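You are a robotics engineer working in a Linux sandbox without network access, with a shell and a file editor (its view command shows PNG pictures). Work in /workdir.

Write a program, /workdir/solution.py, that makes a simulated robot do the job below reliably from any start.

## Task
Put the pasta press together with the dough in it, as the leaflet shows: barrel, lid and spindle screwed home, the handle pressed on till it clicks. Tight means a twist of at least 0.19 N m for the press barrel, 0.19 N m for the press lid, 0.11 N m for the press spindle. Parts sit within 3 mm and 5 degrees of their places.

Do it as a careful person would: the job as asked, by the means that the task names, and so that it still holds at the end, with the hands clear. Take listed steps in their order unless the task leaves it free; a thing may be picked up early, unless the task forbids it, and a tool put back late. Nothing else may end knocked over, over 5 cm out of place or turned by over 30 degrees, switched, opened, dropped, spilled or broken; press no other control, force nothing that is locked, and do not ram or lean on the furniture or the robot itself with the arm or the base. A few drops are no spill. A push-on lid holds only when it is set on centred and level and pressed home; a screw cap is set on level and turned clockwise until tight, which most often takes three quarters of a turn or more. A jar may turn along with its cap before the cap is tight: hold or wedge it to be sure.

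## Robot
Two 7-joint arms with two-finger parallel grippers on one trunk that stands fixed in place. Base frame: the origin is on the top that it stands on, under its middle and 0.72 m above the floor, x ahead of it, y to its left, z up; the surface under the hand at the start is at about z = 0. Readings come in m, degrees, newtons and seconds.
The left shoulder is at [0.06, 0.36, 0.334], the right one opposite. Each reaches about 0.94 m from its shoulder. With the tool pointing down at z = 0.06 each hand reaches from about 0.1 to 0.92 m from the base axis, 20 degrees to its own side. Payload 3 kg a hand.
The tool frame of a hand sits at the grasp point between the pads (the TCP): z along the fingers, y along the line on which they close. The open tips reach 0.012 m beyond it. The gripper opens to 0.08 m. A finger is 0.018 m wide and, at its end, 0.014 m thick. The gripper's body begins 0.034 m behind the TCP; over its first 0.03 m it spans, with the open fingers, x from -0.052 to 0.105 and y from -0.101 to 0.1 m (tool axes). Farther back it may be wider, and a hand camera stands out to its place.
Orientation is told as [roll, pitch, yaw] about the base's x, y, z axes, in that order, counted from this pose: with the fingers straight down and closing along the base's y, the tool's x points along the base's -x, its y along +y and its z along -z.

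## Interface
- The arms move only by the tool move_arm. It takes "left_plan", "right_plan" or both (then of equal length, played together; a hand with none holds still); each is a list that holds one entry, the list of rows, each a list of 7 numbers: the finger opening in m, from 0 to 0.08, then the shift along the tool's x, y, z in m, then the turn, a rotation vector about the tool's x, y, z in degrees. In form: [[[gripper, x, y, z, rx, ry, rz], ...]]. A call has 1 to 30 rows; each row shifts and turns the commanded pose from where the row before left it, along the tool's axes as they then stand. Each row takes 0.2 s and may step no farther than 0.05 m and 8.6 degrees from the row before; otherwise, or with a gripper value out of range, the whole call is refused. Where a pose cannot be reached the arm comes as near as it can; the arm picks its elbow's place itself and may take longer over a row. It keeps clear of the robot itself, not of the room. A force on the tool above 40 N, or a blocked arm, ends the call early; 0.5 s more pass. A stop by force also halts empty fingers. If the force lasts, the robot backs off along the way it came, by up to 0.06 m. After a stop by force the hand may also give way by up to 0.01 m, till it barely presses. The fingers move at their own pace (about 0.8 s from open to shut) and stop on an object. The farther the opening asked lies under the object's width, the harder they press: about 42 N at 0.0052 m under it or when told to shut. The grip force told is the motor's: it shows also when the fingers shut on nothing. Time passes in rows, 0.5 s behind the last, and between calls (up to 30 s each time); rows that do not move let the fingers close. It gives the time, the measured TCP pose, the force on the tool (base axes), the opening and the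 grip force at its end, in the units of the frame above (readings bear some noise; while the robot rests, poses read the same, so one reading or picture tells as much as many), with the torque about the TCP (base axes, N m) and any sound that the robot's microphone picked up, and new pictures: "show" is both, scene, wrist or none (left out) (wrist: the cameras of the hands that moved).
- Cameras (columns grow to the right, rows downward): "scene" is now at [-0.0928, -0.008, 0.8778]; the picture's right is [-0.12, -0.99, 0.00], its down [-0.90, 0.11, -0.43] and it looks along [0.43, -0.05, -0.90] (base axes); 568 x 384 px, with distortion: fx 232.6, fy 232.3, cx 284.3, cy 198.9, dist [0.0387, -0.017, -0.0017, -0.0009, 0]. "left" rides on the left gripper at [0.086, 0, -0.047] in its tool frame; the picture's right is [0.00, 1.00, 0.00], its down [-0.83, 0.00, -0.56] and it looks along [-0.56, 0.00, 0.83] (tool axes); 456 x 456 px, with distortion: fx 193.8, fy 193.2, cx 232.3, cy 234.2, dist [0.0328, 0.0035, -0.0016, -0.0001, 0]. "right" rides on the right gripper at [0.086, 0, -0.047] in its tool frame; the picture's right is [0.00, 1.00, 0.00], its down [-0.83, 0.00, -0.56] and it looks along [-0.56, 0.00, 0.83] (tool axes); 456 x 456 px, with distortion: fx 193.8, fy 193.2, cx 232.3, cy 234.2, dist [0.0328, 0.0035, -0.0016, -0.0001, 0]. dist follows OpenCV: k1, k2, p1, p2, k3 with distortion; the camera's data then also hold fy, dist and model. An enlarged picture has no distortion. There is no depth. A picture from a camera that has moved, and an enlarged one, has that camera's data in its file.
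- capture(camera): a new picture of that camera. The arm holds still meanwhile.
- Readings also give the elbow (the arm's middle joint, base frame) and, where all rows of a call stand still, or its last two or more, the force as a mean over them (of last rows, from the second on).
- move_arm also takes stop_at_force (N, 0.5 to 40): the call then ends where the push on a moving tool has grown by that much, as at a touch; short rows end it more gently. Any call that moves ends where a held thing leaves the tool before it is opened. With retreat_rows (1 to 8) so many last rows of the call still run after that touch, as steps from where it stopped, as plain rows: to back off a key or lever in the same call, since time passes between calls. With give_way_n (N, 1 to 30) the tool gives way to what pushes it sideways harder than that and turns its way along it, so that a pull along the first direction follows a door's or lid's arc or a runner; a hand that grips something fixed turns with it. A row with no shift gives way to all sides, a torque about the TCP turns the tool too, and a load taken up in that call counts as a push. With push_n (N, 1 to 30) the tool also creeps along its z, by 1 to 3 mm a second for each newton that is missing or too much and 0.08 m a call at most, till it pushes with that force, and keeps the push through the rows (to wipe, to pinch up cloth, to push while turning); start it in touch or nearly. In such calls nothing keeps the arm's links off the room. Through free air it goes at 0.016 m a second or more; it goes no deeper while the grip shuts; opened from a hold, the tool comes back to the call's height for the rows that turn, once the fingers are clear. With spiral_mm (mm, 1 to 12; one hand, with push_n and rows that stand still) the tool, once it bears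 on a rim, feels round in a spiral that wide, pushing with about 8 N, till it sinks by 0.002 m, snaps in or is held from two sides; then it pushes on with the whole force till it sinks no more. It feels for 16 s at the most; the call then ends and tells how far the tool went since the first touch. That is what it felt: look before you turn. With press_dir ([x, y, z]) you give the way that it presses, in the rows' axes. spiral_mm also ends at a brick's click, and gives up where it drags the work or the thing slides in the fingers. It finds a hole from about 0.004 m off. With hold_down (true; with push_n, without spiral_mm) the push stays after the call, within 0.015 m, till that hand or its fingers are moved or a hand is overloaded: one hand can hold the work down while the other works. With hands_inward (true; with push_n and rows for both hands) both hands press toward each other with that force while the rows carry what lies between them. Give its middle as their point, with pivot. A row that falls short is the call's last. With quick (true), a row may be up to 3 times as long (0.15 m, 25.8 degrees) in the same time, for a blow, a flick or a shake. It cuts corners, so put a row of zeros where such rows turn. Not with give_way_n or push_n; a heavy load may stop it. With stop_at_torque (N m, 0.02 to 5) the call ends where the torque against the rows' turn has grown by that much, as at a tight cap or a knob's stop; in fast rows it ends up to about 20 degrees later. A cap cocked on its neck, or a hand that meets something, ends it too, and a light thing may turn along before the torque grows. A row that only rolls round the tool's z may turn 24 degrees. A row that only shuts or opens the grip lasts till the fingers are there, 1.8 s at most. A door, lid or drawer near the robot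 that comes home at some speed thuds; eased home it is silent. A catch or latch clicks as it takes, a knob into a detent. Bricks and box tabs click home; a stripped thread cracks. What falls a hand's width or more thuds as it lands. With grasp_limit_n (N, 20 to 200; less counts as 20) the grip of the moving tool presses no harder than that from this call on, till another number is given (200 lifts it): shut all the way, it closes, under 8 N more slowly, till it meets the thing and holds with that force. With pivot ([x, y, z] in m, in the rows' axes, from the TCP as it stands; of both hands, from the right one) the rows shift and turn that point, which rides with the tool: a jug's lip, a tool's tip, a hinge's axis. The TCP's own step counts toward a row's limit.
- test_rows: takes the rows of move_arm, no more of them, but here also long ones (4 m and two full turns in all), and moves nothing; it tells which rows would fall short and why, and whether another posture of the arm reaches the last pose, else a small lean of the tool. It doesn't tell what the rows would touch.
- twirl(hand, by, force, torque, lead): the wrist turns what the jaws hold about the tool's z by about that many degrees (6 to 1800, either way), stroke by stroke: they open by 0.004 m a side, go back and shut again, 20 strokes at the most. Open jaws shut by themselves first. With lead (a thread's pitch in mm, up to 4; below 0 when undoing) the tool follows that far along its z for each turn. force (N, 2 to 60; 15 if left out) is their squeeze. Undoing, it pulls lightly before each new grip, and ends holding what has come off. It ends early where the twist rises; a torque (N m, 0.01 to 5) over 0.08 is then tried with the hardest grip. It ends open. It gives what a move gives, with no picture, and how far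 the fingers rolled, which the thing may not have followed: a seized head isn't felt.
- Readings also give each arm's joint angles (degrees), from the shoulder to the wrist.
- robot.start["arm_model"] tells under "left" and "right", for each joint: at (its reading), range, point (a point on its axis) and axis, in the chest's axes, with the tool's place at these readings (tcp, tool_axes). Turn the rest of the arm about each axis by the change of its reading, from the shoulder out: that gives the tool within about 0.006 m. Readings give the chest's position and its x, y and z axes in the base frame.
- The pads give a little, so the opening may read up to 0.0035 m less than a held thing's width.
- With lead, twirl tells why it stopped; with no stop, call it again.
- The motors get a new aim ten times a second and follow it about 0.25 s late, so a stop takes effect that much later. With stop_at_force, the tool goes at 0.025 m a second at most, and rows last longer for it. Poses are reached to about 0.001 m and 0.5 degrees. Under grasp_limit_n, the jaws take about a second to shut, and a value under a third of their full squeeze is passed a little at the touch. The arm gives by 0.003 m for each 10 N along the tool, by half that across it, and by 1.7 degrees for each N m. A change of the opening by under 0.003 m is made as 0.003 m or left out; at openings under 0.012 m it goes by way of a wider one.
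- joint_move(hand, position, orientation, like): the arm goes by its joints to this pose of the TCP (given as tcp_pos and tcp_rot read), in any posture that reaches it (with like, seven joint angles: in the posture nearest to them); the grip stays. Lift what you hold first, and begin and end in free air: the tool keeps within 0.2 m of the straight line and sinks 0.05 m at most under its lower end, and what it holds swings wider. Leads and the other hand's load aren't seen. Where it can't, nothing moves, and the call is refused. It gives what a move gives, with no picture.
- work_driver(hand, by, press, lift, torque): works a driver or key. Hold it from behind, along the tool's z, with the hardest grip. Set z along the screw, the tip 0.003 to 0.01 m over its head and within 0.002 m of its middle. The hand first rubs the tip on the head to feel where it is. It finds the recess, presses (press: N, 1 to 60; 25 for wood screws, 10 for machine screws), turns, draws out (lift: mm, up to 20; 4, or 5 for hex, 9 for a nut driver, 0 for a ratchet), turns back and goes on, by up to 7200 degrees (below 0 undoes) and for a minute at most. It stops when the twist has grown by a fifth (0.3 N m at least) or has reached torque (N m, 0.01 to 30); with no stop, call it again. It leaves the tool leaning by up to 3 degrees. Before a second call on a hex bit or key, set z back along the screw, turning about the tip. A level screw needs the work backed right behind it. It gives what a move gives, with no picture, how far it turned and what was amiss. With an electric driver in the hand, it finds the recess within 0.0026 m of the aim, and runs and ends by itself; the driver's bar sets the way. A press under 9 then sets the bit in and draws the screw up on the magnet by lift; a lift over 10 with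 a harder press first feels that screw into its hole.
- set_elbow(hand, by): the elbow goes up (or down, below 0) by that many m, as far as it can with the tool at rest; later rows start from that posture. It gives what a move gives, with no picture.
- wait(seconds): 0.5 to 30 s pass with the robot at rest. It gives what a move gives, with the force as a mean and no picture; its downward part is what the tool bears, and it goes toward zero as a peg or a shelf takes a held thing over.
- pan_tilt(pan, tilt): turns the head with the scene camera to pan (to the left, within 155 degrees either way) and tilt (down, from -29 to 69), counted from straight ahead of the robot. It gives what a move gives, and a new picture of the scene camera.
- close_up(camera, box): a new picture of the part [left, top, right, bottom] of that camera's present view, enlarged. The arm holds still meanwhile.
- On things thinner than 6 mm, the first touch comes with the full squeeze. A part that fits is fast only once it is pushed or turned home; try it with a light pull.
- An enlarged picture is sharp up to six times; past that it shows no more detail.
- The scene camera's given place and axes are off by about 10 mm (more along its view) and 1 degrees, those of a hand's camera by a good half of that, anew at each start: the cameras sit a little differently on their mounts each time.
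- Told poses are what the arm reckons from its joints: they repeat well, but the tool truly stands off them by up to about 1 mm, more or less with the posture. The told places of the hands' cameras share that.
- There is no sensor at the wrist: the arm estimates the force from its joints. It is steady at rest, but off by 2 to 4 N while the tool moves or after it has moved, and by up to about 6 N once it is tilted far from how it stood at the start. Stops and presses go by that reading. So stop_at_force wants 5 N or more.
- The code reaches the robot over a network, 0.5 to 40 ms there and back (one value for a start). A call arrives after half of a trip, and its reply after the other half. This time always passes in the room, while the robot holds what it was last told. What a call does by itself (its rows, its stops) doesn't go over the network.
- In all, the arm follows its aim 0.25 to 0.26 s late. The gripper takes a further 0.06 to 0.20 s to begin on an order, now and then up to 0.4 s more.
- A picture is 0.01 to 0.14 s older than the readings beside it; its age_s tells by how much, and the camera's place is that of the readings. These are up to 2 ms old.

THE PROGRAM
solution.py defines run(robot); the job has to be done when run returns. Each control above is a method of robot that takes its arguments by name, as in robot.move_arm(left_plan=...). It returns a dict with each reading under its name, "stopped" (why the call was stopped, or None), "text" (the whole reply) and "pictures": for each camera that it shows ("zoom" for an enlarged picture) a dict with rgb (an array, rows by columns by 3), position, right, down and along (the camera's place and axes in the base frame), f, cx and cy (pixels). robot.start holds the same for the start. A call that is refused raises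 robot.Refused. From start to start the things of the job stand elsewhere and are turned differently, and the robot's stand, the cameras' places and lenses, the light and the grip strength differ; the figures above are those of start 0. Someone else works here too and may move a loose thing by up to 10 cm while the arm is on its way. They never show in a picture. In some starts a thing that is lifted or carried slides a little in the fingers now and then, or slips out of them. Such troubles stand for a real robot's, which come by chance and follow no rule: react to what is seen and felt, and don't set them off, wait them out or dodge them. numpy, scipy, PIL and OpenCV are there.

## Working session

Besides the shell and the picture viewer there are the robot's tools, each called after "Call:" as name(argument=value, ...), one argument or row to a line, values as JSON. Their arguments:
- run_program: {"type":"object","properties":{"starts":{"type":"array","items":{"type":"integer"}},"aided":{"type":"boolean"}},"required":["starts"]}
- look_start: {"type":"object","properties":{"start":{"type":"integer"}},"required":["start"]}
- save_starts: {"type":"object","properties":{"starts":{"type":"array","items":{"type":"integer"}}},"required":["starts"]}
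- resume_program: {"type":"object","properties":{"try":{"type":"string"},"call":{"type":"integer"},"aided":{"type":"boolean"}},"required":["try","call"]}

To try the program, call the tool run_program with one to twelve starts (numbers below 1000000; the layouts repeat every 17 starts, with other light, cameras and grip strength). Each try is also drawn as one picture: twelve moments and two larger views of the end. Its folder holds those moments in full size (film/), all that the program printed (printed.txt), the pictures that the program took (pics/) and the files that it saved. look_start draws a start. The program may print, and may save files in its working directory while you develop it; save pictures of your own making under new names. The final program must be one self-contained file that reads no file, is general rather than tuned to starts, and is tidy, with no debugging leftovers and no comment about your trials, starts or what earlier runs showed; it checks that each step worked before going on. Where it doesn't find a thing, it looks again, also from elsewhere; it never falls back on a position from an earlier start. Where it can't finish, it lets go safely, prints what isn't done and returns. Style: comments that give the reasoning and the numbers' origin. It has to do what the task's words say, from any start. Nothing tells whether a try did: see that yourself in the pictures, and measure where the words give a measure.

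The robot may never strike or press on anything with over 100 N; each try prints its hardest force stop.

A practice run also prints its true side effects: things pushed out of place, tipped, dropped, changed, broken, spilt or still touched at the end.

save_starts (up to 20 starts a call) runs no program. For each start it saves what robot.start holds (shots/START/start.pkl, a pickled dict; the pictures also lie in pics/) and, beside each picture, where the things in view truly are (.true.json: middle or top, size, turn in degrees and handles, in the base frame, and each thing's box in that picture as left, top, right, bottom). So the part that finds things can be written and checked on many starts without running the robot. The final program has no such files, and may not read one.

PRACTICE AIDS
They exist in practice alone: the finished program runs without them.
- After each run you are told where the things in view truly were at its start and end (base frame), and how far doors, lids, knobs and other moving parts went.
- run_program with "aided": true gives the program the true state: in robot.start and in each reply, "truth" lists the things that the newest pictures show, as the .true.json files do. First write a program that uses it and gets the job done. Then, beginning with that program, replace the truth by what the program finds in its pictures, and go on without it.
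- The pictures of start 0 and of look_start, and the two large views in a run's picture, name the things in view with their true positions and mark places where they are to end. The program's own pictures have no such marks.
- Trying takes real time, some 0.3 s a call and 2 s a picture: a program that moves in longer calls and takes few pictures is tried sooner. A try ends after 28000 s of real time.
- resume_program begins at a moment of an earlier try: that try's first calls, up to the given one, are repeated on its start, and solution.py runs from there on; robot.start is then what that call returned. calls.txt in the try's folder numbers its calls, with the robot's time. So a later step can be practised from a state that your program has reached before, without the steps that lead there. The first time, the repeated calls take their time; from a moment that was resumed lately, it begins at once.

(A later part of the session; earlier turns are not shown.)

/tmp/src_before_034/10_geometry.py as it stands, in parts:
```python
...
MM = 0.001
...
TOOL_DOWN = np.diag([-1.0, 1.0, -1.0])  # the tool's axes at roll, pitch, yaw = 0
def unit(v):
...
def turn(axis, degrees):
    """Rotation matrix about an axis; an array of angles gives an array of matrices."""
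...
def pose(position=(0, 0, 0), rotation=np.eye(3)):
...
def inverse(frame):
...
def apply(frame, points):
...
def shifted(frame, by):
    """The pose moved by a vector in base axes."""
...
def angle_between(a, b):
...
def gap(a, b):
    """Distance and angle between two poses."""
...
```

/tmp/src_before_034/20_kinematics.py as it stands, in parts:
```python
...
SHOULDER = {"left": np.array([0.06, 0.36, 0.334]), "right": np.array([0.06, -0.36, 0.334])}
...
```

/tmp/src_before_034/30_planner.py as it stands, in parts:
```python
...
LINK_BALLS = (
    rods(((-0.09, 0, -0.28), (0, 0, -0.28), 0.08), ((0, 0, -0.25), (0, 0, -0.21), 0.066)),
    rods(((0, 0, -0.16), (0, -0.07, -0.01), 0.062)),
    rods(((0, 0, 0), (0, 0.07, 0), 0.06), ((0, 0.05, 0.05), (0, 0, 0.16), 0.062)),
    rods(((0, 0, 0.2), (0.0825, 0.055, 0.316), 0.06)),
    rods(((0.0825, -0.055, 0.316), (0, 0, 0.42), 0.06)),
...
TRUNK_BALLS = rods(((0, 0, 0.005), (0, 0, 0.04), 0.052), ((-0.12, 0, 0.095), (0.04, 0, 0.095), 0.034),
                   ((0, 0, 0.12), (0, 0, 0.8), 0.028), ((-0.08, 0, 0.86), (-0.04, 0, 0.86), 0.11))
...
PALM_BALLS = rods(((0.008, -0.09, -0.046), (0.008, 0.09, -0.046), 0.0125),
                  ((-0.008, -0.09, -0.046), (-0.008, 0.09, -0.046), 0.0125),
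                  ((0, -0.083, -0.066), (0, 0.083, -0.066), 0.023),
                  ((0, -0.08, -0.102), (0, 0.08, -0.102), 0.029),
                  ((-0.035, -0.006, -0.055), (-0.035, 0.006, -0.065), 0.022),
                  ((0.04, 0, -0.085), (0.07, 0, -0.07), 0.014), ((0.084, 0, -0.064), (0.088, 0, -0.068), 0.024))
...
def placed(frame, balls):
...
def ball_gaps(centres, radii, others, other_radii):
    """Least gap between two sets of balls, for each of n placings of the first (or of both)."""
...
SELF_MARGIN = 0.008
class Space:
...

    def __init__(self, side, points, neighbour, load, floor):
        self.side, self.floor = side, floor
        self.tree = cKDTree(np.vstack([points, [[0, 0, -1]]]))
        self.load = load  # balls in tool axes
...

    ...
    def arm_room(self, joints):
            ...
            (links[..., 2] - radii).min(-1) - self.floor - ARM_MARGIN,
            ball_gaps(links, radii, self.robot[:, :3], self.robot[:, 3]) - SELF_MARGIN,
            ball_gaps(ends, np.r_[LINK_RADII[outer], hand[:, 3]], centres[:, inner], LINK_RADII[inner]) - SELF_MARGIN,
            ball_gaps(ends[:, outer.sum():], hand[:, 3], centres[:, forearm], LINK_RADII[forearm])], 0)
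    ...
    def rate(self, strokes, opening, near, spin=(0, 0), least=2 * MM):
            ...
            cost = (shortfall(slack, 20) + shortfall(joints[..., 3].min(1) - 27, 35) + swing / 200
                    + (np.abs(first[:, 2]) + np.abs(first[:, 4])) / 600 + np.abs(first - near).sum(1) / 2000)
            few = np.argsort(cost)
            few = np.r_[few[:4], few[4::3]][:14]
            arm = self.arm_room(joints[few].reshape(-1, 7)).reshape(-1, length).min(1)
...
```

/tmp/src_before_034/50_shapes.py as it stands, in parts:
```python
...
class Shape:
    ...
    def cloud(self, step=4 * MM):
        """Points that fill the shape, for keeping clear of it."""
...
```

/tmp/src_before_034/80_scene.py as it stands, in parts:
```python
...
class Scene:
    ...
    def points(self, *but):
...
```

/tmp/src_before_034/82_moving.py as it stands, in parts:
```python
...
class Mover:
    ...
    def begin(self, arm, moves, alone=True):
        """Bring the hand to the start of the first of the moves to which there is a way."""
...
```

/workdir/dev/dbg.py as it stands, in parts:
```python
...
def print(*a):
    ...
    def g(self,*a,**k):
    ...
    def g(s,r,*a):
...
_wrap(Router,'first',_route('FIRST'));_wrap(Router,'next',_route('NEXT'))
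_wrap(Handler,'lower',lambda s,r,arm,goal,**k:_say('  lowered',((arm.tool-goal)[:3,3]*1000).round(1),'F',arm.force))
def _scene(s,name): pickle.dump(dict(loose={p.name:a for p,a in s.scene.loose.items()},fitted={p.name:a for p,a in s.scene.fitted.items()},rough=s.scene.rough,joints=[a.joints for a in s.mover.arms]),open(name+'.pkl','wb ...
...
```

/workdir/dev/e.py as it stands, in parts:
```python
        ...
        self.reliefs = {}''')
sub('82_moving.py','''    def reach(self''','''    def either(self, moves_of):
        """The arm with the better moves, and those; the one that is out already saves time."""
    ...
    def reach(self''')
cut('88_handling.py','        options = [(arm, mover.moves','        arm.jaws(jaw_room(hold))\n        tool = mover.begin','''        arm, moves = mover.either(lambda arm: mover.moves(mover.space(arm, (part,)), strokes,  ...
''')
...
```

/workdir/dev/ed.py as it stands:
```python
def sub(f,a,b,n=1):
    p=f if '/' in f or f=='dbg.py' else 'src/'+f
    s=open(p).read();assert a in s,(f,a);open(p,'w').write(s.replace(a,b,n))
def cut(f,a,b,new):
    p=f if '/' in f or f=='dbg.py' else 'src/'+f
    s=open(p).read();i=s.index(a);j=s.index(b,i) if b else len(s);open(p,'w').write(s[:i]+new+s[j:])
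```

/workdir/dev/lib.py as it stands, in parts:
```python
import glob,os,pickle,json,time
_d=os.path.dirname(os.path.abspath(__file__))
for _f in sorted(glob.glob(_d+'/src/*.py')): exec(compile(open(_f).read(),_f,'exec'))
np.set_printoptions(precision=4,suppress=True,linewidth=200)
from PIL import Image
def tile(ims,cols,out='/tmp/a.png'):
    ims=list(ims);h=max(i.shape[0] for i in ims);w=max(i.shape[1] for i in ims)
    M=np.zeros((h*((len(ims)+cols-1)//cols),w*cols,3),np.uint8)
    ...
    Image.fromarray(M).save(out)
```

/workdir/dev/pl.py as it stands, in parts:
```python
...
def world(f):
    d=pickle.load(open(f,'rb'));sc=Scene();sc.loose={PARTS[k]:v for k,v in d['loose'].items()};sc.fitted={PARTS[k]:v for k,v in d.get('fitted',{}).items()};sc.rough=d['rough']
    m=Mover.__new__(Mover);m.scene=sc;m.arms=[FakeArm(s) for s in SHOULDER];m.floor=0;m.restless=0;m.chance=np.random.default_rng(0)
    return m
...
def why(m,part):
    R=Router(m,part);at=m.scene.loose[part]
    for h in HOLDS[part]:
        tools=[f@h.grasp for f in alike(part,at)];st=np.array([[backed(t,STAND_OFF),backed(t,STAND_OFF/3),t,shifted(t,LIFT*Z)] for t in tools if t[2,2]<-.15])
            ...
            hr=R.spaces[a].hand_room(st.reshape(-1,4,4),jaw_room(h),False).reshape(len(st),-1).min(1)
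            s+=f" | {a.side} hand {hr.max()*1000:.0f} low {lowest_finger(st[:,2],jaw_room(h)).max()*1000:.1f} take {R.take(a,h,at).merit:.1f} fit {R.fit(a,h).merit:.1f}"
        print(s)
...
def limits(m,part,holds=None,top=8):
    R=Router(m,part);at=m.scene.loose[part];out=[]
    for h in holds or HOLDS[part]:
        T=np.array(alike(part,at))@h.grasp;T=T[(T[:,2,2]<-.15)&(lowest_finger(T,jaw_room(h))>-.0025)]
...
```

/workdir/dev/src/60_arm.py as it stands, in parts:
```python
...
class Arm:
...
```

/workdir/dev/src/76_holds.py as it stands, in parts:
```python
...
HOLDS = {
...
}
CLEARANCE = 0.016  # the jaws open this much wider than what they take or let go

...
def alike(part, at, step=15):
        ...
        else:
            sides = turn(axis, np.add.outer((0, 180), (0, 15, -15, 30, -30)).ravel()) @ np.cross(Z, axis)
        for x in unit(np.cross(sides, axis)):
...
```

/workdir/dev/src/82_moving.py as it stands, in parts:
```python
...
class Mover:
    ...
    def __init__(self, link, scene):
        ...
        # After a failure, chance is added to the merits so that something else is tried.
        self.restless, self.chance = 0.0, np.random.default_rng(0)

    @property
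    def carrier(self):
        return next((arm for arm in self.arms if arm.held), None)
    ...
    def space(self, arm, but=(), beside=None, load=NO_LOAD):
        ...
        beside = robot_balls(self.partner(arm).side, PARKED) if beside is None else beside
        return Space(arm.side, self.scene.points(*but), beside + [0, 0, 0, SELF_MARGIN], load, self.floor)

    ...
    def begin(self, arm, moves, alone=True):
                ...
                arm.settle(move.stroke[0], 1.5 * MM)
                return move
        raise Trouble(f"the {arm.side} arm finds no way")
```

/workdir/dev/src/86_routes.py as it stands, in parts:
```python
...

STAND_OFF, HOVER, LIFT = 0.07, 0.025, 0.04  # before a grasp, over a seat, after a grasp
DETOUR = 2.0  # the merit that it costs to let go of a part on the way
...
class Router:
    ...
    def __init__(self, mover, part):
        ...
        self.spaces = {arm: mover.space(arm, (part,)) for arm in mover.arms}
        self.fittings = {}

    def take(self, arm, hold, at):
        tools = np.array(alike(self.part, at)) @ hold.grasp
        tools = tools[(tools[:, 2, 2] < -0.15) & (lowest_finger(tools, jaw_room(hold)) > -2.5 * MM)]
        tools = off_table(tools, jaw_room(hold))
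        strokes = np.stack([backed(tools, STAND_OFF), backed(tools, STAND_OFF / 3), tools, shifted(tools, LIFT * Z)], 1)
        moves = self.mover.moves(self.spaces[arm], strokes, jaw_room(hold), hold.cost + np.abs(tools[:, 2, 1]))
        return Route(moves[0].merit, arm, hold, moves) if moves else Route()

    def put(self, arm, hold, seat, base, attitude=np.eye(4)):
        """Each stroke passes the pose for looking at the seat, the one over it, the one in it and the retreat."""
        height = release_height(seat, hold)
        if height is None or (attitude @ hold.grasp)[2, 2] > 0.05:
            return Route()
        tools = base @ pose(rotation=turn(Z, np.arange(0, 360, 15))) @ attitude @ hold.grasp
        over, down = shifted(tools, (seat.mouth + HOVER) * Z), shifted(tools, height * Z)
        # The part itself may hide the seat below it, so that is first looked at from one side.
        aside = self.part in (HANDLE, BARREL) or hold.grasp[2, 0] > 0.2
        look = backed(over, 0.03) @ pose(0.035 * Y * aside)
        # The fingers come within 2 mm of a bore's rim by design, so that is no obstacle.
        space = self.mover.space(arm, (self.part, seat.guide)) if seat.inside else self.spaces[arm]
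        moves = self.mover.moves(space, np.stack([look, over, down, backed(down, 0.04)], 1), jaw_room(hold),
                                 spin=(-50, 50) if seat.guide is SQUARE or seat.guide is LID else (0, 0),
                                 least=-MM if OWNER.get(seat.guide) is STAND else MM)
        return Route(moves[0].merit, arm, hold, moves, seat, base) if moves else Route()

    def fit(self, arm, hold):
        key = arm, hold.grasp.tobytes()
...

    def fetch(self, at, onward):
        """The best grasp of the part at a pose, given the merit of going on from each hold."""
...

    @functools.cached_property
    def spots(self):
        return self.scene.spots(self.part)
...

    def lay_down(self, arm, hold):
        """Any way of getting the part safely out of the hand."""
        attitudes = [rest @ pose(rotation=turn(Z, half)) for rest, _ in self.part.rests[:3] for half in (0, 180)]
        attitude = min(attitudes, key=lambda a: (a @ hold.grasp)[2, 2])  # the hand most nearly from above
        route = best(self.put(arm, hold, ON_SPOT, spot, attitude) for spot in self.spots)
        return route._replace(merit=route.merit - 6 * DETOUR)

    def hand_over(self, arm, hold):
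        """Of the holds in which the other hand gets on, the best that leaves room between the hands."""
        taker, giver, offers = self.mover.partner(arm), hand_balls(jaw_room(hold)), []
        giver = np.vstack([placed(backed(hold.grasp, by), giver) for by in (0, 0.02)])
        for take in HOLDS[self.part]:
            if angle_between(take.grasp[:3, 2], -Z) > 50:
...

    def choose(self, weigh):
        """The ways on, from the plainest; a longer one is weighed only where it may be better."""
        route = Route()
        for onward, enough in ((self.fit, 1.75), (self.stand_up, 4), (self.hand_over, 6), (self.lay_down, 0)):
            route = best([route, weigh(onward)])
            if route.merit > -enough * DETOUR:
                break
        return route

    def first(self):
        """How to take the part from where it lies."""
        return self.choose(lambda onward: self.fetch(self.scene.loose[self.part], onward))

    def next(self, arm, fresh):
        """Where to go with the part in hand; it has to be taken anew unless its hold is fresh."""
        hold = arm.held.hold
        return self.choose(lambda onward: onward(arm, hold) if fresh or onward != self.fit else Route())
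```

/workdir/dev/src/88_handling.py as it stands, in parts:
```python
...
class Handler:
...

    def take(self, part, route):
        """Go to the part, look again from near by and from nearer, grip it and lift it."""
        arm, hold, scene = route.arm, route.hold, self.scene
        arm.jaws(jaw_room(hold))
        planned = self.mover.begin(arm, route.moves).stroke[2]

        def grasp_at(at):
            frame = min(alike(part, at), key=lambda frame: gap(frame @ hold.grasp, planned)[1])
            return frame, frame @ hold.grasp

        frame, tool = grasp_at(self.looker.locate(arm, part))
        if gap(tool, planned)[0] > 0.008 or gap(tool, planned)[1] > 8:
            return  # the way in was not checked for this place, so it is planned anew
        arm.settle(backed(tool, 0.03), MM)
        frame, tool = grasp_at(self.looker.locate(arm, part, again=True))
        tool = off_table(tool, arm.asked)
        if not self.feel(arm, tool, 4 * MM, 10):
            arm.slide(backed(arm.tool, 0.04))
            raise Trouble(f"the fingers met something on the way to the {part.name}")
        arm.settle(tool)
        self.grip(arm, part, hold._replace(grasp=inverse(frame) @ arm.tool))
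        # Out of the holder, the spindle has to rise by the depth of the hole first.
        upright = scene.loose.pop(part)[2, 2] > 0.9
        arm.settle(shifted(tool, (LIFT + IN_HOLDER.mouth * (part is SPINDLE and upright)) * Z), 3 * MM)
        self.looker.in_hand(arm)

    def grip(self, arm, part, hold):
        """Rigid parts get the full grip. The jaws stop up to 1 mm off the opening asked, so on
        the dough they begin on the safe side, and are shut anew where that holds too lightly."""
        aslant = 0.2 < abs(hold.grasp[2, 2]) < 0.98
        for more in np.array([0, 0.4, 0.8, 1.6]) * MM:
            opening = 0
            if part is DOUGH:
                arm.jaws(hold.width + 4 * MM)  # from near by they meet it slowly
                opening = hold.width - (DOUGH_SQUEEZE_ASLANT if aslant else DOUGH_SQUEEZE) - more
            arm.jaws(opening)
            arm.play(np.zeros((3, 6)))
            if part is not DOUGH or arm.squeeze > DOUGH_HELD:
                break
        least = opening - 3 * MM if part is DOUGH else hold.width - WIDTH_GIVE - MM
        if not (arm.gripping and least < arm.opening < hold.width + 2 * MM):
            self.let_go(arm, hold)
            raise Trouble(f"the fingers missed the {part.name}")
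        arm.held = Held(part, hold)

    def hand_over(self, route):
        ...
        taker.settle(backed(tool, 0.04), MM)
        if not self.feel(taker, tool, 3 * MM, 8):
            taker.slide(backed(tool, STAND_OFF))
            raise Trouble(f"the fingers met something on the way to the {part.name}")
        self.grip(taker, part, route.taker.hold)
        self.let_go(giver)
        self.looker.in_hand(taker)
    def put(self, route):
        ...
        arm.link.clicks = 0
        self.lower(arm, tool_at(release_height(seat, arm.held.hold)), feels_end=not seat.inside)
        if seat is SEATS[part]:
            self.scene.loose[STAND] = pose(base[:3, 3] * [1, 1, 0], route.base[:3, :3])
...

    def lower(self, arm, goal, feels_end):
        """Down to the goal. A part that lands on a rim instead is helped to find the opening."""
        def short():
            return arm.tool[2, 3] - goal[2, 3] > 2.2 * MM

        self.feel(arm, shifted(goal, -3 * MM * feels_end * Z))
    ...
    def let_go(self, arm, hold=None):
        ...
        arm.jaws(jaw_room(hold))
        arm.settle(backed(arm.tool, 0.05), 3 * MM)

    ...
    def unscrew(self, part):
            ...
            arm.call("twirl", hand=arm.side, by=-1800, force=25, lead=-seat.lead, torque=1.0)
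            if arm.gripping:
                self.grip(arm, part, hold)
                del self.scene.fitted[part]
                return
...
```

View /tmp/a.png

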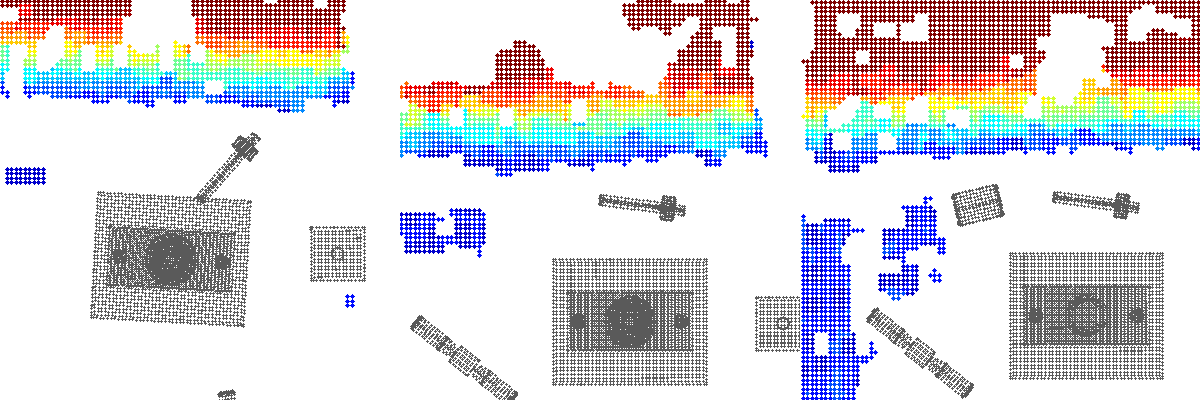

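```bash
cd /workdir/dev; cat > q.py <<'E'
from pl import *
for f,p in (('033_start3/scene_fail',SPINDLE),('033_start7/scene',DOUGH),('033_start12/scene_fail',BARREL),('033_start4/scene',BARREL)):
    m=world(f'../runs/{f}.pkl');print(f,m.scene.loose[p][:3,3]);limits(m,p,top=4)
E
timeout 500 ./py q.py; W=200 ./lg 33 4 'barrel' 6
```

```text
033_start3/scene_fail [ 0.4187 -0.0248  0.0056]
right tilt 90 h35 roll 0 hand 2 things/table/post/bases/other/self/fore [  9 100 270 163 342 148  78] q [ 141  -90 -104  129 -103   83  -47]
left tilt -78 h76 roll -0 hand -1 things/table/post/bases/other/self/fore [ 15 103  27 247 189 183 125] q [ 80  49 -35 106  40  45 -20]
right tilt -78 h76 roll -0 hand -1 things/table/post/bases/other/self/fore [ 40 103 291 265 382 145 125] q [ -2  35  30 131 -31  23  94]
left tilt 90 h35 roll 0 hand 2 things/table/post/bases/other/self/fore [-28 100 251 235 304 160 144] q [  -5   52   48  120  -72   36 -128]
033_start7/scene [0.4855 0.0858 0.0175]
left tilt -75 h35 roll 0 hand -0 things/table/post/bases/other/self/fore [ 40 102 294 224 446 122 116] q [ -11   34   28  140  -42    3 -203]
right tilt -75 h35 roll 0 hand -0 things/table/post/bases/other/self/fore [ 40 102  47 241 142 193 101] q [ 74  50 -25  97  11  47 -56]
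left tilt 75 h35 roll 0 hand -0 things/table/post/bases/other/self/fore [ 40 102 326 252 463 172  98] q [  -3   45   37  112  145  -24 -203]
right tilt 75 h35 roll 0 hand -0 things/table/post/bases/other/self/fore [ 40 102 242 239 201 196 119] q [  22   54   35   94  -49   59 -203]
033_start12/scene_fail [0.1081 0.2415 0.0274]
right tilt 65 h73 roll 15 hand -1 things/table/post/bases/other/self/fore [ 40  95   7 100  92 147 139] q [ -5 -92 112 124 109  42  22]
right tilt -65 h73 roll -15 hand -1 things/table/post/bases/other/self/fore [ 40  95   7 100  92 147 152] q [  -5  -92  112  124  109   42 -158]
033_start4/scene [0.1669 0.0291 0.0277]
left tilt 135 h5 roll 15 hand 7 things/table/post/bases/other/self/fore [ 40  78  44 166  80 143 118] q [ 72  28   1 133   0  63  22]
right tilt 135 h5 roll 15 hand 7 things/table/post/bases/other/self/fore [ 40  78  83 166 273  94 114] q [  1  45  55 142 159  13 -68]
left tilt 78 h63 roll -15 hand 4 things/table/post/bases/other/self/fore [ 40 105  95  72 353  17 115] q [ -21   44   55  162 -137   21  106]
right tilt 78 h63 roll -15 hand 4 things/table/post/bases/other/self/fore [ 40 105  26 126  13 151 122] q [  39   35   38  129  -29   49 -203]
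[11] vantage (0.32, 0.2) {stand: 0.64, holder: 0.8, die: 0.78, barrel: 0.57, dough: 0.79, piston: 0.78, lid: 0.77, spindle: 0.67, handle: 0.76}
[54] vantage (0.32, -0.2) {stand: 0.66, holder: 0.8, die: 0.78, barrel: 0.71, dough: 0.79, piston: 0.78, lid: 0.77, spindle: 0.67, handle: 0.76}
[75] vantage (0.32, 0.6) {stand: 0.66, holder: 0.8, die: 0.78, barrel: 0.71, dough: 0.79, piston: 0.78, lid: 0.77, spindle: 0.67, handle: 0.76}
[88] vantage (0.32, -0.6) {stand: 0.66, holder: 0.8, die: 0.78, barrel: 0.71, dough: 0.79, piston: 0.78, lid: 0.77, spindle: 0.67, handle: 0.76}
[88] barrel [0.1413 0.0691 0.0253] tilt 93 err [-1.7 -1.9 -0.7] true 93/123
[130] d011_in_press_barrel w 0.02 at [0.315 0.089 0.0984] tilt 1.2 yaw 90 err [173. 17.7 119.9] true 93/123
```

```bash
cd /workdir/dev; tail -14 ../runs/033_start6/log.txt | sed -E "s/ +/ /g; s/ c[0-9]+\]/]/; s/'//g; s/0000000[0-9]*//g" | cut -c1-200; cat ../runs/033_start6/printed.txt | cut -c1-300; python3 -c "
import json
for t in json.load(open('../shots/6/pics/000_scene.true.json')) if 1 else 0: print(t if isinstance(t,str) else (t['name'],t.get('centre'),t.get('size')))" | head -30; ls ../runs/033_start6/film
```

```text
[964] d107_hand_spindle w 0.44 at [ 0.366 -0.6309 0.0411] tilt 0.5 yaw 150 err [-3.3 1.4 1.8] true 0/-18 hold p[-7. -0. 77.] tilt -57.0 w26 open 0.0252 grip 35.9
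[964] d108_aim_holder w 0.71 at [ 0.3656 -0.6305 -0.0003] tilt 0.2 yaw 0 err [-0.3 -0.5 -0.3] true 0/-90
[966] move_arm {stop_at_force: 6} z 0.1153 F [1.2, 0.5, 0.8] Tz 0.15 w 0.0252 grip 36.4 stopped in row 4 (right hand): touch; s line, as far along as the tool got
[967] move_arm {stop_at_force: 6} z 0.1153 F [0.7, -0.4, 0.7] Tz 0.06 w 0.0252 grip 35.8 stopped in row 3 (right hand): touch; s line, as far along as the tool got
[980] move_arm {push_n: 8, spiral_mm: 3, press_dir: [0.8338858220671681, -0.0019266196188938434, 0.5519336227230655]} z 0.0841 F [0.2, -2.5, -1.4] Tz -0.13 w 0.0252 grip 36.1 the right tool went since
[981] move_arm {stop_at_force: 6} z 0.0841 F [-0.4, -1.3, -1.7] Tz -0.08 w 0.0252 grip 36.4 stopped in row 2 (right hand): touch; s line, as far along as the tool got
[981] lowered [-3.7 1.8 2.4] F [-0.4 -1.3 -1.7]
[981] >>> spindle: the spindle does not go in
[992] d109_hand_spindle w 0.62 at [ 0.2676 -0.5501 0.0555] tilt 83.3 yaw -118 err [-0.4 -1.4 -4. ] true 83/121 hold p[-7.4 -0. 79.4] tilt -56.4 w26 open 0.0252 grip 35.7
[995] d110_hand_spindle w 0.64 at [ 0.2722 -0.5398 0.0307] tilt 83.4 yaw -120 err [-0.7 -1.1 -3.9] true 84/123 hold p[-6.8 0.1 79.4] tilt -56.0 w26 open 0.0252 grip 35.8
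[998] d111_hand_spindle w 0.62 at [ 0.2724 -0.5393 0.0106] tilt 84.3 yaw -121 err [-0.6 -1.6 -3.7] true 84/125 hold p[-7.3 -0. 79.4] tilt -56.3 w26 open 0.0252 grip 35.6
[1000] lowered [ 0.2 -0. -3.1] F [ 2.1 0.3 -3.4]
[1005] END [spindle, handle]
[1005] >>> Not done: spindle, handle
too many troubles
too many troubles
time_s
things
00_0s.png
01_26s.png
02_69s.png
03_99s.png
04_126s.png
05_160s.png
06_260s.png
07_336s.png
08_486s.png
09_598s.png
10_879s.png
11_1005s.png
```

```bash
cd /workdir/dev; python3 -c "
import json
for t in json.load(open('../shots/6/pics/000_scene.true.json'))['things']: print(t['name'],t.get('centre'),t.get('size'))" | grep -iE "block|holder|pp|leaf|stand" | head; python3 -c "
from PIL import Image
im=Image.open('../runs/033_start6/film.png');print(im.size);w,h=im.size;im.crop((0,int(h*.55),w,h)).save('/tmp/a.png')"
```

```text
pasta press stand [0.407, -0.504, 0.055] [0.17, 0.14, 0.11]
(1280, 1000)
```

View /tmp/a.png

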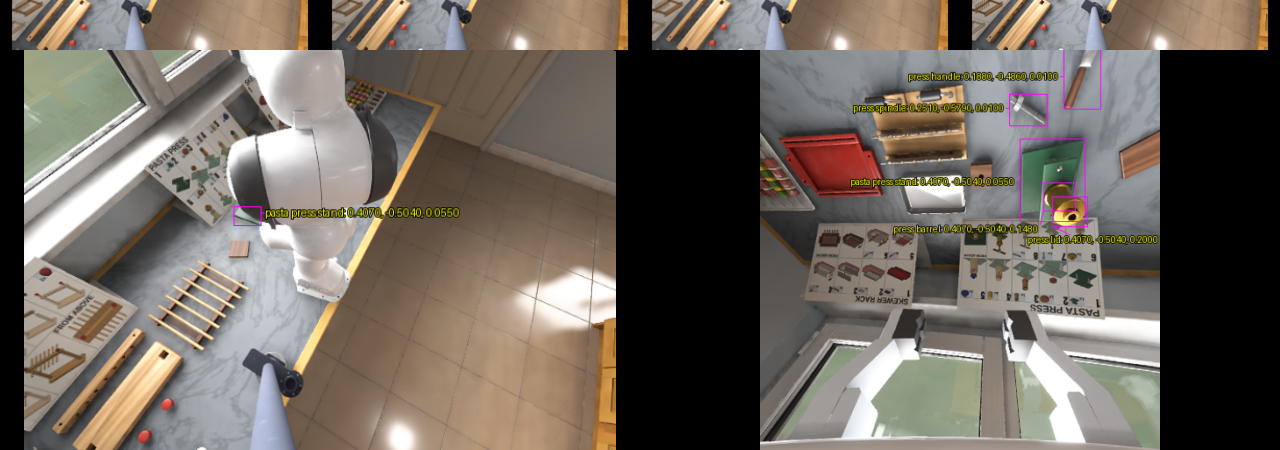

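```bash
cd /workdir/dev; cat > /tmp/p2.py <<'E'
from ed import *
# planner: shunned postures, ample room to the robot
sub('30_planner.py','''neighbour, load, floor):
        self.side, self.floor = side, floor
''','''neighbour, load, floor, shunned):
        self.side, self.floor = side, floor
        self.shunned = np.reshape(shunned, (-1, 7))  # postures that the arm did not get to
''')
sub('30_planner.py','''            ball_gaps(links, radii, self.robot[:, :3], self.robot[:, 3]) - SELF_MARGIN,
''','''            # The robot refuses to come near itself, so this gap counts half.
            (ball_gaps(links, radii, self.robot[:, :3], self.robot[:, 3]) - SELF_MARGIN) / 2,
''')
sub('30_planner.py','''np.abs(first - near).sum(1) / 2000)
''','''np.abs(first - near).sum(1) / 2000
                    + 2 * (np.abs(first[:, None] - self.shunned).max(-1) < 25).sum(1))
''')
sub('82_moving.py','''        self.restless, self.chance = 0.0, np.random.default_rng(0)
''','''        self.restless, self.chance = 0.0, np.random.default_rng(0)
        self.shunned = {arm: [] for arm in self.arms}
        self.mishaps = []  # tool poses at which a grasp went wrong
''')
sub('82_moving.py','load, self.floor)','load, self.floor,\n                     self.shunned[arm])')
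sub('82_moving.py','''                return move
        raise''','''                return move
            self.shunned[arm].append(move.joints)
        raise''')
sub('./pl.py','m.floor=0;','m.floor=0;m.shunned={a:[] for a in m.arms};m.mishaps=[];')
# holds
sub('76_holds.py','''CLEARANCE = 0.016''','''# For tight places. The last of the spindle's pinches the faces of its collar, with the tips 1.2 mm over the shank.
SPARE_HOLDS = {
    BARREL: across(46.8, (84, 62, 4, 0.4), (84, 80, 4, 0.5), (50, 80, 5, 0.5), (30, 80, 5, 0.6), (30, 105, 5, 0.8))
    + across(54, (7, 80, 6, 0.7), (7, 110, 6, 0.8)),
    DOUGH: across(34.8, (40, 60, 3, 0.3), (38, 82, 3, 0.4), (28, 82, 3, 0.4)),
    SPINDLE: across(25.7, (76, 90, 4, 0.2), (76, 110, 4, 0.5), (76, 130, 5, 0.6))
    + across(12, (55, 65, 6.5, 0.5), (55, 90, 5.5, 0.4), (35, 70, 6.5, 0.6), (12, 90, 5.5, 0.8), (12, 120, 7.5, 0.8))
    + [Hold(pose(0.076 * Z, turn(Y, 90) @ turn(Z, half) @ TOOL_DOWN) @ pose(-0.0192 * Z), 0.0119, 1.0) for half in (90, 270)],
    HANDLE: along_handle((21.8, 18.8), 0, (-40, 40), 0.3) + along_handle((17.4, 17.4), 38, (0, 25, -25), 0.5)
    + along_handle((17.4, 17.4), -38, (0, 25, -25), 0.5),
}
CLEARANCE = 0.016''')
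sub('76_holds.py','np.add.outer((0, 180), (0, 15, -15, 30, -30)).ravel())','np.add.outer((0, 180), 0.8 * np.arange(-45, 46, step)).ravel())')
# routes
sub('86_routes.py','STAND_OFF, HOVER, LIFT = 0.07, 0.025, 0.04  # before a grasp, over a seat, after a grasp','STAND_OFF, HOVER, LIFT = 0.07, 0.025, 0.04  # before a grasp, over a seat, after a grasp or letting go')
cut('86_routes.py','        self.fittings = {}','    def put(self','''        self.fittings = {}
        self.footprint = cKDTree(np.vstack([self.scene.rough[:, :2], [[-1, 0]]]))

    def take(self, arm, hold, at, tight):
        """In a tight place the hand is turned in finer steps, and may come from straight above."""
        tools = np.array(alike(self.part, at, 7.5 if tight else 15)) @ hold.grasp
        tools = tools[(tools[:, 2, 2] < -0.15) & (lowest_finger(tools, jaw_room(hold)) > -2.5 * MM)]
        tools = off_table(tools, jaw_room(hold))
        starts = backed(tools, STAND_OFF)
        if tight:
            tools, starts = np.vstack([tools, tools]), np.vstack([starts, shifted(tools, 0.055 * Z)])
        strokes = np.stack([starts, (starts + 2 * tools) / 3, tools, shifted(tools, LIFT * Z)], 1)
        moves = self.mover.moves(self.spaces[arm], strokes, jaw_room(hold),
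                                 hold.cost + np.abs(tools[:, 2, 1]) + self.risks(tools))
        return Route(moves[0].merit, arm, hold, moves) if moves else Route()

    def risks(self, tools):
        """The relief can miss a thin rail, so the palm had better not be low over anything at all;
        nor is a grasp tried again the way in which it went wrong."""
        palm = apply(tools, PALM_BALLS[::3, :3])
        over = self.footprint.query(palm[..., :2], distance_upper_bound=0.015)[0] < np.inf
        risks = 0.7 * (over & (palm[..., 2] < 0.1)).any(1)
        for bad in self.mover.mishaps:
            like = np.abs(tools[:, :3, 1] @ bad[:3, 1]) * (tools[:, :3, 2] @ bad[:3, 2])
            risks += 2 * like ** 6 * (np.linalg.norm(tools[:, :3, 3] - bad[:3, 3], axis=1) < 0.03)
        return risks

''')
sub('86_routes.py','backed(down, 0.04)], 1)','backed(down, LIFT)], 1)')
cut('86_routes.py','    def fetch(self','    @functools.cached_property\n    def spots','''    def fetch(self, at, onward, tight=False):
        """The best grasp of the part at a pose, given the merit of going on from each hold."""
        holds = HOLDS[self.part] + SPARE_HOLDS.get(self.part, []) * tight
        routes = [self.take(arm, hold, at, tight) for hold in holds for arm in self.mover.arms
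                  if onward != self.fit or self.fit(arm, hold).moves]
        found = Route()
        for route in sorted(routes, key=lambda route: -route.merit)[:10]:
            if route.merit - 0.2 > found.merit:  # going on costs at least that
                found = best([found, route._replace(merit=route.merit + onward(route.arm, route.hold).merit)])
        return found

''')
cut('86_routes.py','    def choose(self',None,'''    def choose(self, weigh):
        """The ways on, from the plainest; a longer one is weighed only where it may be better."""
        route = Route()
        for onward, enough in ((self.fit, 1.75), (self.stand_up, 4), (self.hand_over, 6), (self.lay_down, 0)):
            route = best([route, weigh(onward)])
            if route.merit > -enough * DETOUR:
                break
        return route

    def first(self):
        """How to take the part from where it lies."""
        at = self.scene.loose[self.part]
        route = self.choose(lambda onward: self.fetch(at, onward))
        if route.merit > -DETOUR * (1 + (self.part is SPINDLE and at[2, 2] < 0.7)):
            return route
        return best([route, self.choose(lambda onward: self.fetch(at, onward, True))])

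    def next(self, arm, fresh):
        """Where to go with the part in hand. Unless its hold is fresh, the plainest way has failed."""
        hold = arm.held.hold
        failed = None if fresh else self.fit if self.fit(arm, hold).moves else self.stand_up
        return self.choose(lambda onward: Route() if onward == failed else onward(arm, hold))


''')
# handling
cut('88_handling.py','    def take(self, part, route)','    def grip(self','''    def take(self, part, route):
        """Go to the part, look again from near by and from nearer, grip it and lift it."""
        arm, hold, scene = route.arm, route.hold, self.scene
        arm.jaws(jaw_room(hold))
        start, _, planned, _ = self.mover.begin(arm, route.moves).stroke
        back = unit((start - planned)[:3, 3])

        def grasp_at(at):
            frame = min(alike(part, at, 7.5), key=lambda frame: gap(frame @ hold.grasp, planned)[1])
            return frame, off_table(frame @ hold.grasp, arm.asked)

        def come_to(goal):
            if not self.feel(arm, goal, 4 * MM, 10):
                self.mover.mishaps.append(planned)
                arm.slide(start)
                raise Trouble(f"the fingers met something on the way to the {part.name}")
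            arm.settle(goal)

        frame, tool = grasp_at(self.looker.locate(arm, part))
        if gap(tool, planned)[0] > 0.008 or gap(tool, planned)[1] > 8:
            return  # the way in was not checked for this place, so it is planned anew
        come_to(shifted(tool, 0.03 * back))
        frame, tool = grasp_at(self.looker.locate(arm, part, again=True))
        come_to(tool)
        if not self.grip(arm, part, hold._replace(grasp=inverse(frame) @ arm.tool)):
            self.mover.mishaps.append(planned)
            arm.slide(start)
            raise Trouble(f"the fingers missed the {part.name}")
        # Out of the holder, the spindle has to rise by the depth of the hole first.
        upright = scene.loose.pop(part)[2, 2] > 0.9
        rise = LIFT + IN_HOLDER.mouth * (part is SPINDLE and upright)
        for _ in range(4):  # a part that swivels in the fingers keeps one end on the table
            arm.settle(shifted(arm.tool, rise * Z), 3 * MM)
            self.looker.in_hand(arm)
            if apply(arm.tool @ inverse(arm.held.hold.grasp), part.cloud)[:, 2].min() > LIFT / 2:
                break
            rise = 0.03

''')
sub('88_handling.py','''        if not (arm.gripping and least < arm.opening < hold.width + 2 * MM):
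            self.let_go(arm, hold)
            raise Trouble(f"the fingers missed the {part.name}")
        arm.held = Held(part, hold)
''','''        if arm.gripping and least < arm.opening < hold.width + 2 * MM:
            arm.held = Held(part, hold)
        else:
            arm.jaws(jaw_room(hold))
        return arm.held is not None
''')
sub('88_handling.py','and are shut anew where that holds too lightly."""','and are shut anew where that holds too lightly.\n        False, with the jaws open again, where they have not met the part as they should."""')
sub('88_handling.py','''        if not self.feel(taker, tool, 3 * MM, 8):
            taker.slide(backed(tool, STAND_OFF))
            raise Trouble(f"the fingers met something on the way to the {part.name}")
        self.grip(taker, part, route.taker.hold)
''','''        if not (self.feel(taker, tool, 3 * MM, 8) and self.grip(taker, part, route.taker.hold)):
            taker.slide(backed(tool, STAND_OFF))
            raise Trouble(f"the other hand does not get hold of the {part.name}")
''')
sub('88_handling.py','''            if arm.gripping:
                self.grip(arm, part, hold)
''','''            if arm.gripping and self.grip(arm, part, hold):
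''')
sub('88_handling.py','arm.settle(backed(arm.tool, 0.05), 3 * MM)','arm.settle(backed(arm.tool, LIFT), 3 * MM)')
sub('88_handling.py','''        self.lower(arm, tool_at(release_height(seat, arm.held.hold)), feels_end=not seat.inside)
''','''        height = release_height(seat, arm.held.hold)
        self.lower(arm, tool_at(height), max(2.2 * MM, (seat.mouth - height) / 4), feels_end=not seat.inside)
''')
sub('88_handling.py','''    def lower(self, arm, goal, feels_end):
        """Down to the goal. A part that lands on a rim instead is helped to find the opening."""
        def short():
            return arm.tool[2, 3] - goal[2, 3] > 2.2 * MM
''','''    def lower(self, arm, goal, slack, feels_end):
        """Down to within slack of the goal. A part that lands on a rim instead is helped to find the opening."""
        def short():
            return arm.tool[2, 3] - goal[2, 3] > slack
''')
sub('./dbg.py',"lambda s,r,arm,goal,**k:","lambda s,r,arm,goal,*a,**k:")
sub('./pl.py','R.take(a,h,at)','R.take(a,h,at,True)')
sub('./pl.py','for h in HOLDS[part]:','for h in HOLDS[part]+SPARE_HOLDS.get(part,[]):')
sub('./pl.py','holds or HOLDS[part]','holds or HOLDS[part]+SPARE_HOLDS.get(part,[])')
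E
PYTHONPATH=. python3 /tmp/p2.py; ./build.sh dbg.py; cat > q.py <<'E'
from pl import *
def desc(h): g=h.grasp;return f"p{(g[:3,3]*1000).round()} t{angle_between(g[:3,2],-Z)*np.sign(g[2,0]):.0f} w{h.width*1000:.0f}"
if __name__=='__main__':
  for p in SEATS:
    for h in HOLDS[p]+SPARE_HOLDS.get(p,[]):
        b=placed(h.grasp,PALM_BALLS);g=(cKDTree(p.shape.cloud(.002)).query(b[:,:3])[0]-b[:,3]).min()
        if g<.003: print(p.name,desc(h),round(g*1000,1))
  for f,p in (('033_start3/scene_fail',SPINDLE),('033_start7/scene_fail',SPINDLE),('033_start7/scene',DOUGH),('033_start12/scene_fail',BARREL),('033_start4/scene',BARREL)):
    m=world(f'../runs/{f}.pkl');t=time.time();r=Router(m,p).first();print(f,p.name,round(r.merit,2),r.hold and desc(r.hold),r.moves and (r.arm.side,r.moves[0].joints.round(),len(r.moves)),round(time.time()-t))
E
timeout 550 ./py q.py
```

```text
spindle p[ 4.  0. 73.] t130 w26 -3.0
handle p[ 3.  0. 13.] t40 w22 -6.7
handle p[ 3. -3. 10.] t90 w19 -6.7
handle p[ 3. -0.  6.] t-140 w22 -6.6
handle p[ 3.  3. 10.] t-90 w19 -6.7
handle p[36.  0. 14.] t-25 w17 -6.1
handle p[36. -4. 10.] t-90 w17 -6.1
handle p[36. -0.  5.] t155 w17 -6.1
handle p[36.  4.  9.] t90 w17 -6.1
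033_start3/scene_fail spindle -5.95 p[-4.  0. 77.] t-65 w26 ('right', array([-15.,  30.,  43., 135.,  -0.,  25.,  64.]), 2) 3
033_start7/scene_fail spindle -8.48 p[19.  0. 76.] t-90 w12 ('left', array([ 40.,  34.,   0., 107.,  18.,  53.,  19.]), 6) 11
033_start7/scene dough -1.98 p[-3.  0. 38.] t-82 w35 ('right', array([ 53.,  35.,  -3., 110., -23.,  33., -32.]), 4) 9
033_start12/scene_fail barrel -2.34 p[-2.  0. 77.] t-55 w47 ('left', array([-135.,   79.,  -75.,  167.,   64.,   91.,  -95.]), 2) 9
033_start4/scene barrel -1.92 p[-5.  0. 51.] t-80 w47 ('right', array([ 49.,  23.,  28., 129.,  -4.,  56., -44.]), 4) 11
```

```bash
cd /workdir/dev; cp q.py qd.py; cat > /tmp/p3.py <<'E'
from ed import *
sub('76_holds.py',', (76, 130, 5, 0.6))',')')
sub('76_holds.py','''along_handle((21.8, 18.8), 0, (-40, 40), 0.3) + along_handle((17.4, 17.4), 38, (0, 25, -25), 0.5)
    + along_handle((17.4, 17.4), -38, (0, 25, -25), 0.5),''','''along_handle((17.4, 17.4), 38, (0, 20), 0.5) + along_handle((17.4, 17.4), -38, (0, -20), 0.5),''')
cut('86_routes.py','    def lay_down(self','    def hand_over(self','''    def lay_down(self, arm, hold):
        """Out of the hand onto a bare place, where a better hold may be had."""
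        attitudes = [rest @ pose(rotation=turn(Z, half)) for rest, _ in self.part.rests[:3] for half in (0, 180)]
        attitude = min(attitudes, key=lambda a: (a @ hold.grasp)[2, 2])  # the hand most nearly from above
        route = best(self.put(arm, hold, ON_SPOT, spot, attitude) for spot in self.spots)
        if not route.moves:
            return route
        at = route.moves[0].stroke[2] @ inverse(hold.grasp)
        onward = best(self.fetch(at, way) for way in (self.fit, self.stand_up))
        return route._replace(merit=route.merit + max(onward.merit, -5 * DETOUR) - DETOUR)

''')
sub('86_routes.py','(self.hand_over, 6), (self.lay_down, 0))','(self.lay_down, 4.5), (self.hand_over, 0))')
sub('86_routes.py','''        self.fittings = {}
''','''        self.fit = functools.cache(self.fit)
''') if 0 else None
E
PYTHONPATH=. python3 /tmp/p3.py; ./build.sh dbg.py; cat > bench.py <<'E'
from qd import *
import sys
F=['029_start0','033_start1','033_start2','033_start3','033_start4','033_start5','033_start6','033_start7','032_start8','033_start9','032_start10','033_start12']
rng=np.random.default_rng(int(sys.argv[1]));names=sys.argv[3:] or [p.name for p in SEATS];T=time.time()
while time.time()-T<float(sys.argv[2]):
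    f=F[rng.integers(len(F))];m=world(f'../runs/{f}/scene.pkl');sc=m.scene;p=PARTS[names[rng.integers(len(names))]]
    if p not in sc.loose: continue
    for q in SEATS:
        if q is p: break
        sc.loose.pop(q,None);sc.fitted[q]=SEATS[q].home
    at=sc.loose[p];c=apply(at,p.shape.middle)*[1,1,0]
    at=pose(c+turn(Z,rng.uniform(0,360))@X*rng.uniform(.03,.1),turn(Z,rng.uniform(-40,40)))@pose(-c)@at
    pts=apply(at,p.cloud)
    if cKDTree(sc.points(p)[:,:2]).query(pts[:,:2])[0].min()<.008 or pts[:,0].min()<0.04: continue
    B=np.vstack([TRUNK_BALLS[:2],*(LINK_BALLS[0]+[*s,0] for s in SHOULDER.values())])
    if (np.linalg.norm(pts[:,None,:2]-B[:,:2],axis=2)-B[:,3]).min()<.015: continue
    sc.loose[p]=at;t=time.time();r=Router(m,p).first()
    tag=''
    if not r.moves or r.merit<-9:
        tag=f'/tmp/b_{sys.argv[1]}_{int(time.time())%10000}.pkl';pickle.dump(dict(loose={p.name:a for p,a in sc.loose.items()},fitted={p.name:a for p,a in sc.fitted.items()},rough=sc.rough),open(tag,'wb'))
    print(p.name,round(r.merit,1),f,apply(at,p.shape.middle).round(2)[:2],r.hold and desc(r.hold),round(time.time()-t),tag,flush=True)
E
export OMP_NUM_THREADS=1 OPENBLAS_NUM_THREADS=1; (timeout 570 ./py bench.py 1 480 > /tmp/b1.txt 2>&1 &  timeout 570 ./py bench.py 2 480 spindle barrel handle > /tmp/b2.txt 2>&1; wait); cat /tmp/b[12].txt | awk '{n[$1]++; if($2=="-inf")f[$1]++; else s[$1]+=$2} END{for(k in n)print k,n[k],f[k]+0,s[k]/n[k]}'; cat /tmp/b[12].txt | awk '$2=="-inf"||$2<-6' | cut -c1-120
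```

```text
barrel 9 0 -1.68889
spindle 13 0 -4.42308
lid 4 0 -1.55
die 6 0 -2.66667
dough 6 0 -0.9
piston 5 0 -0.5
handle 11 0 -4.38182
spindle -7.7 033_start4 [ 0.47 -0.07] p[ 4.  0. 75.] t110 w26 30 
handle -7.0 032_start10 [0.17 0.05] p[40. -0.  5.] t-160 w17 76 
handle -6.4 033_start12 [ 0.1  -0.07] p[-55.  -4.  10.] t0 w17 129 
```

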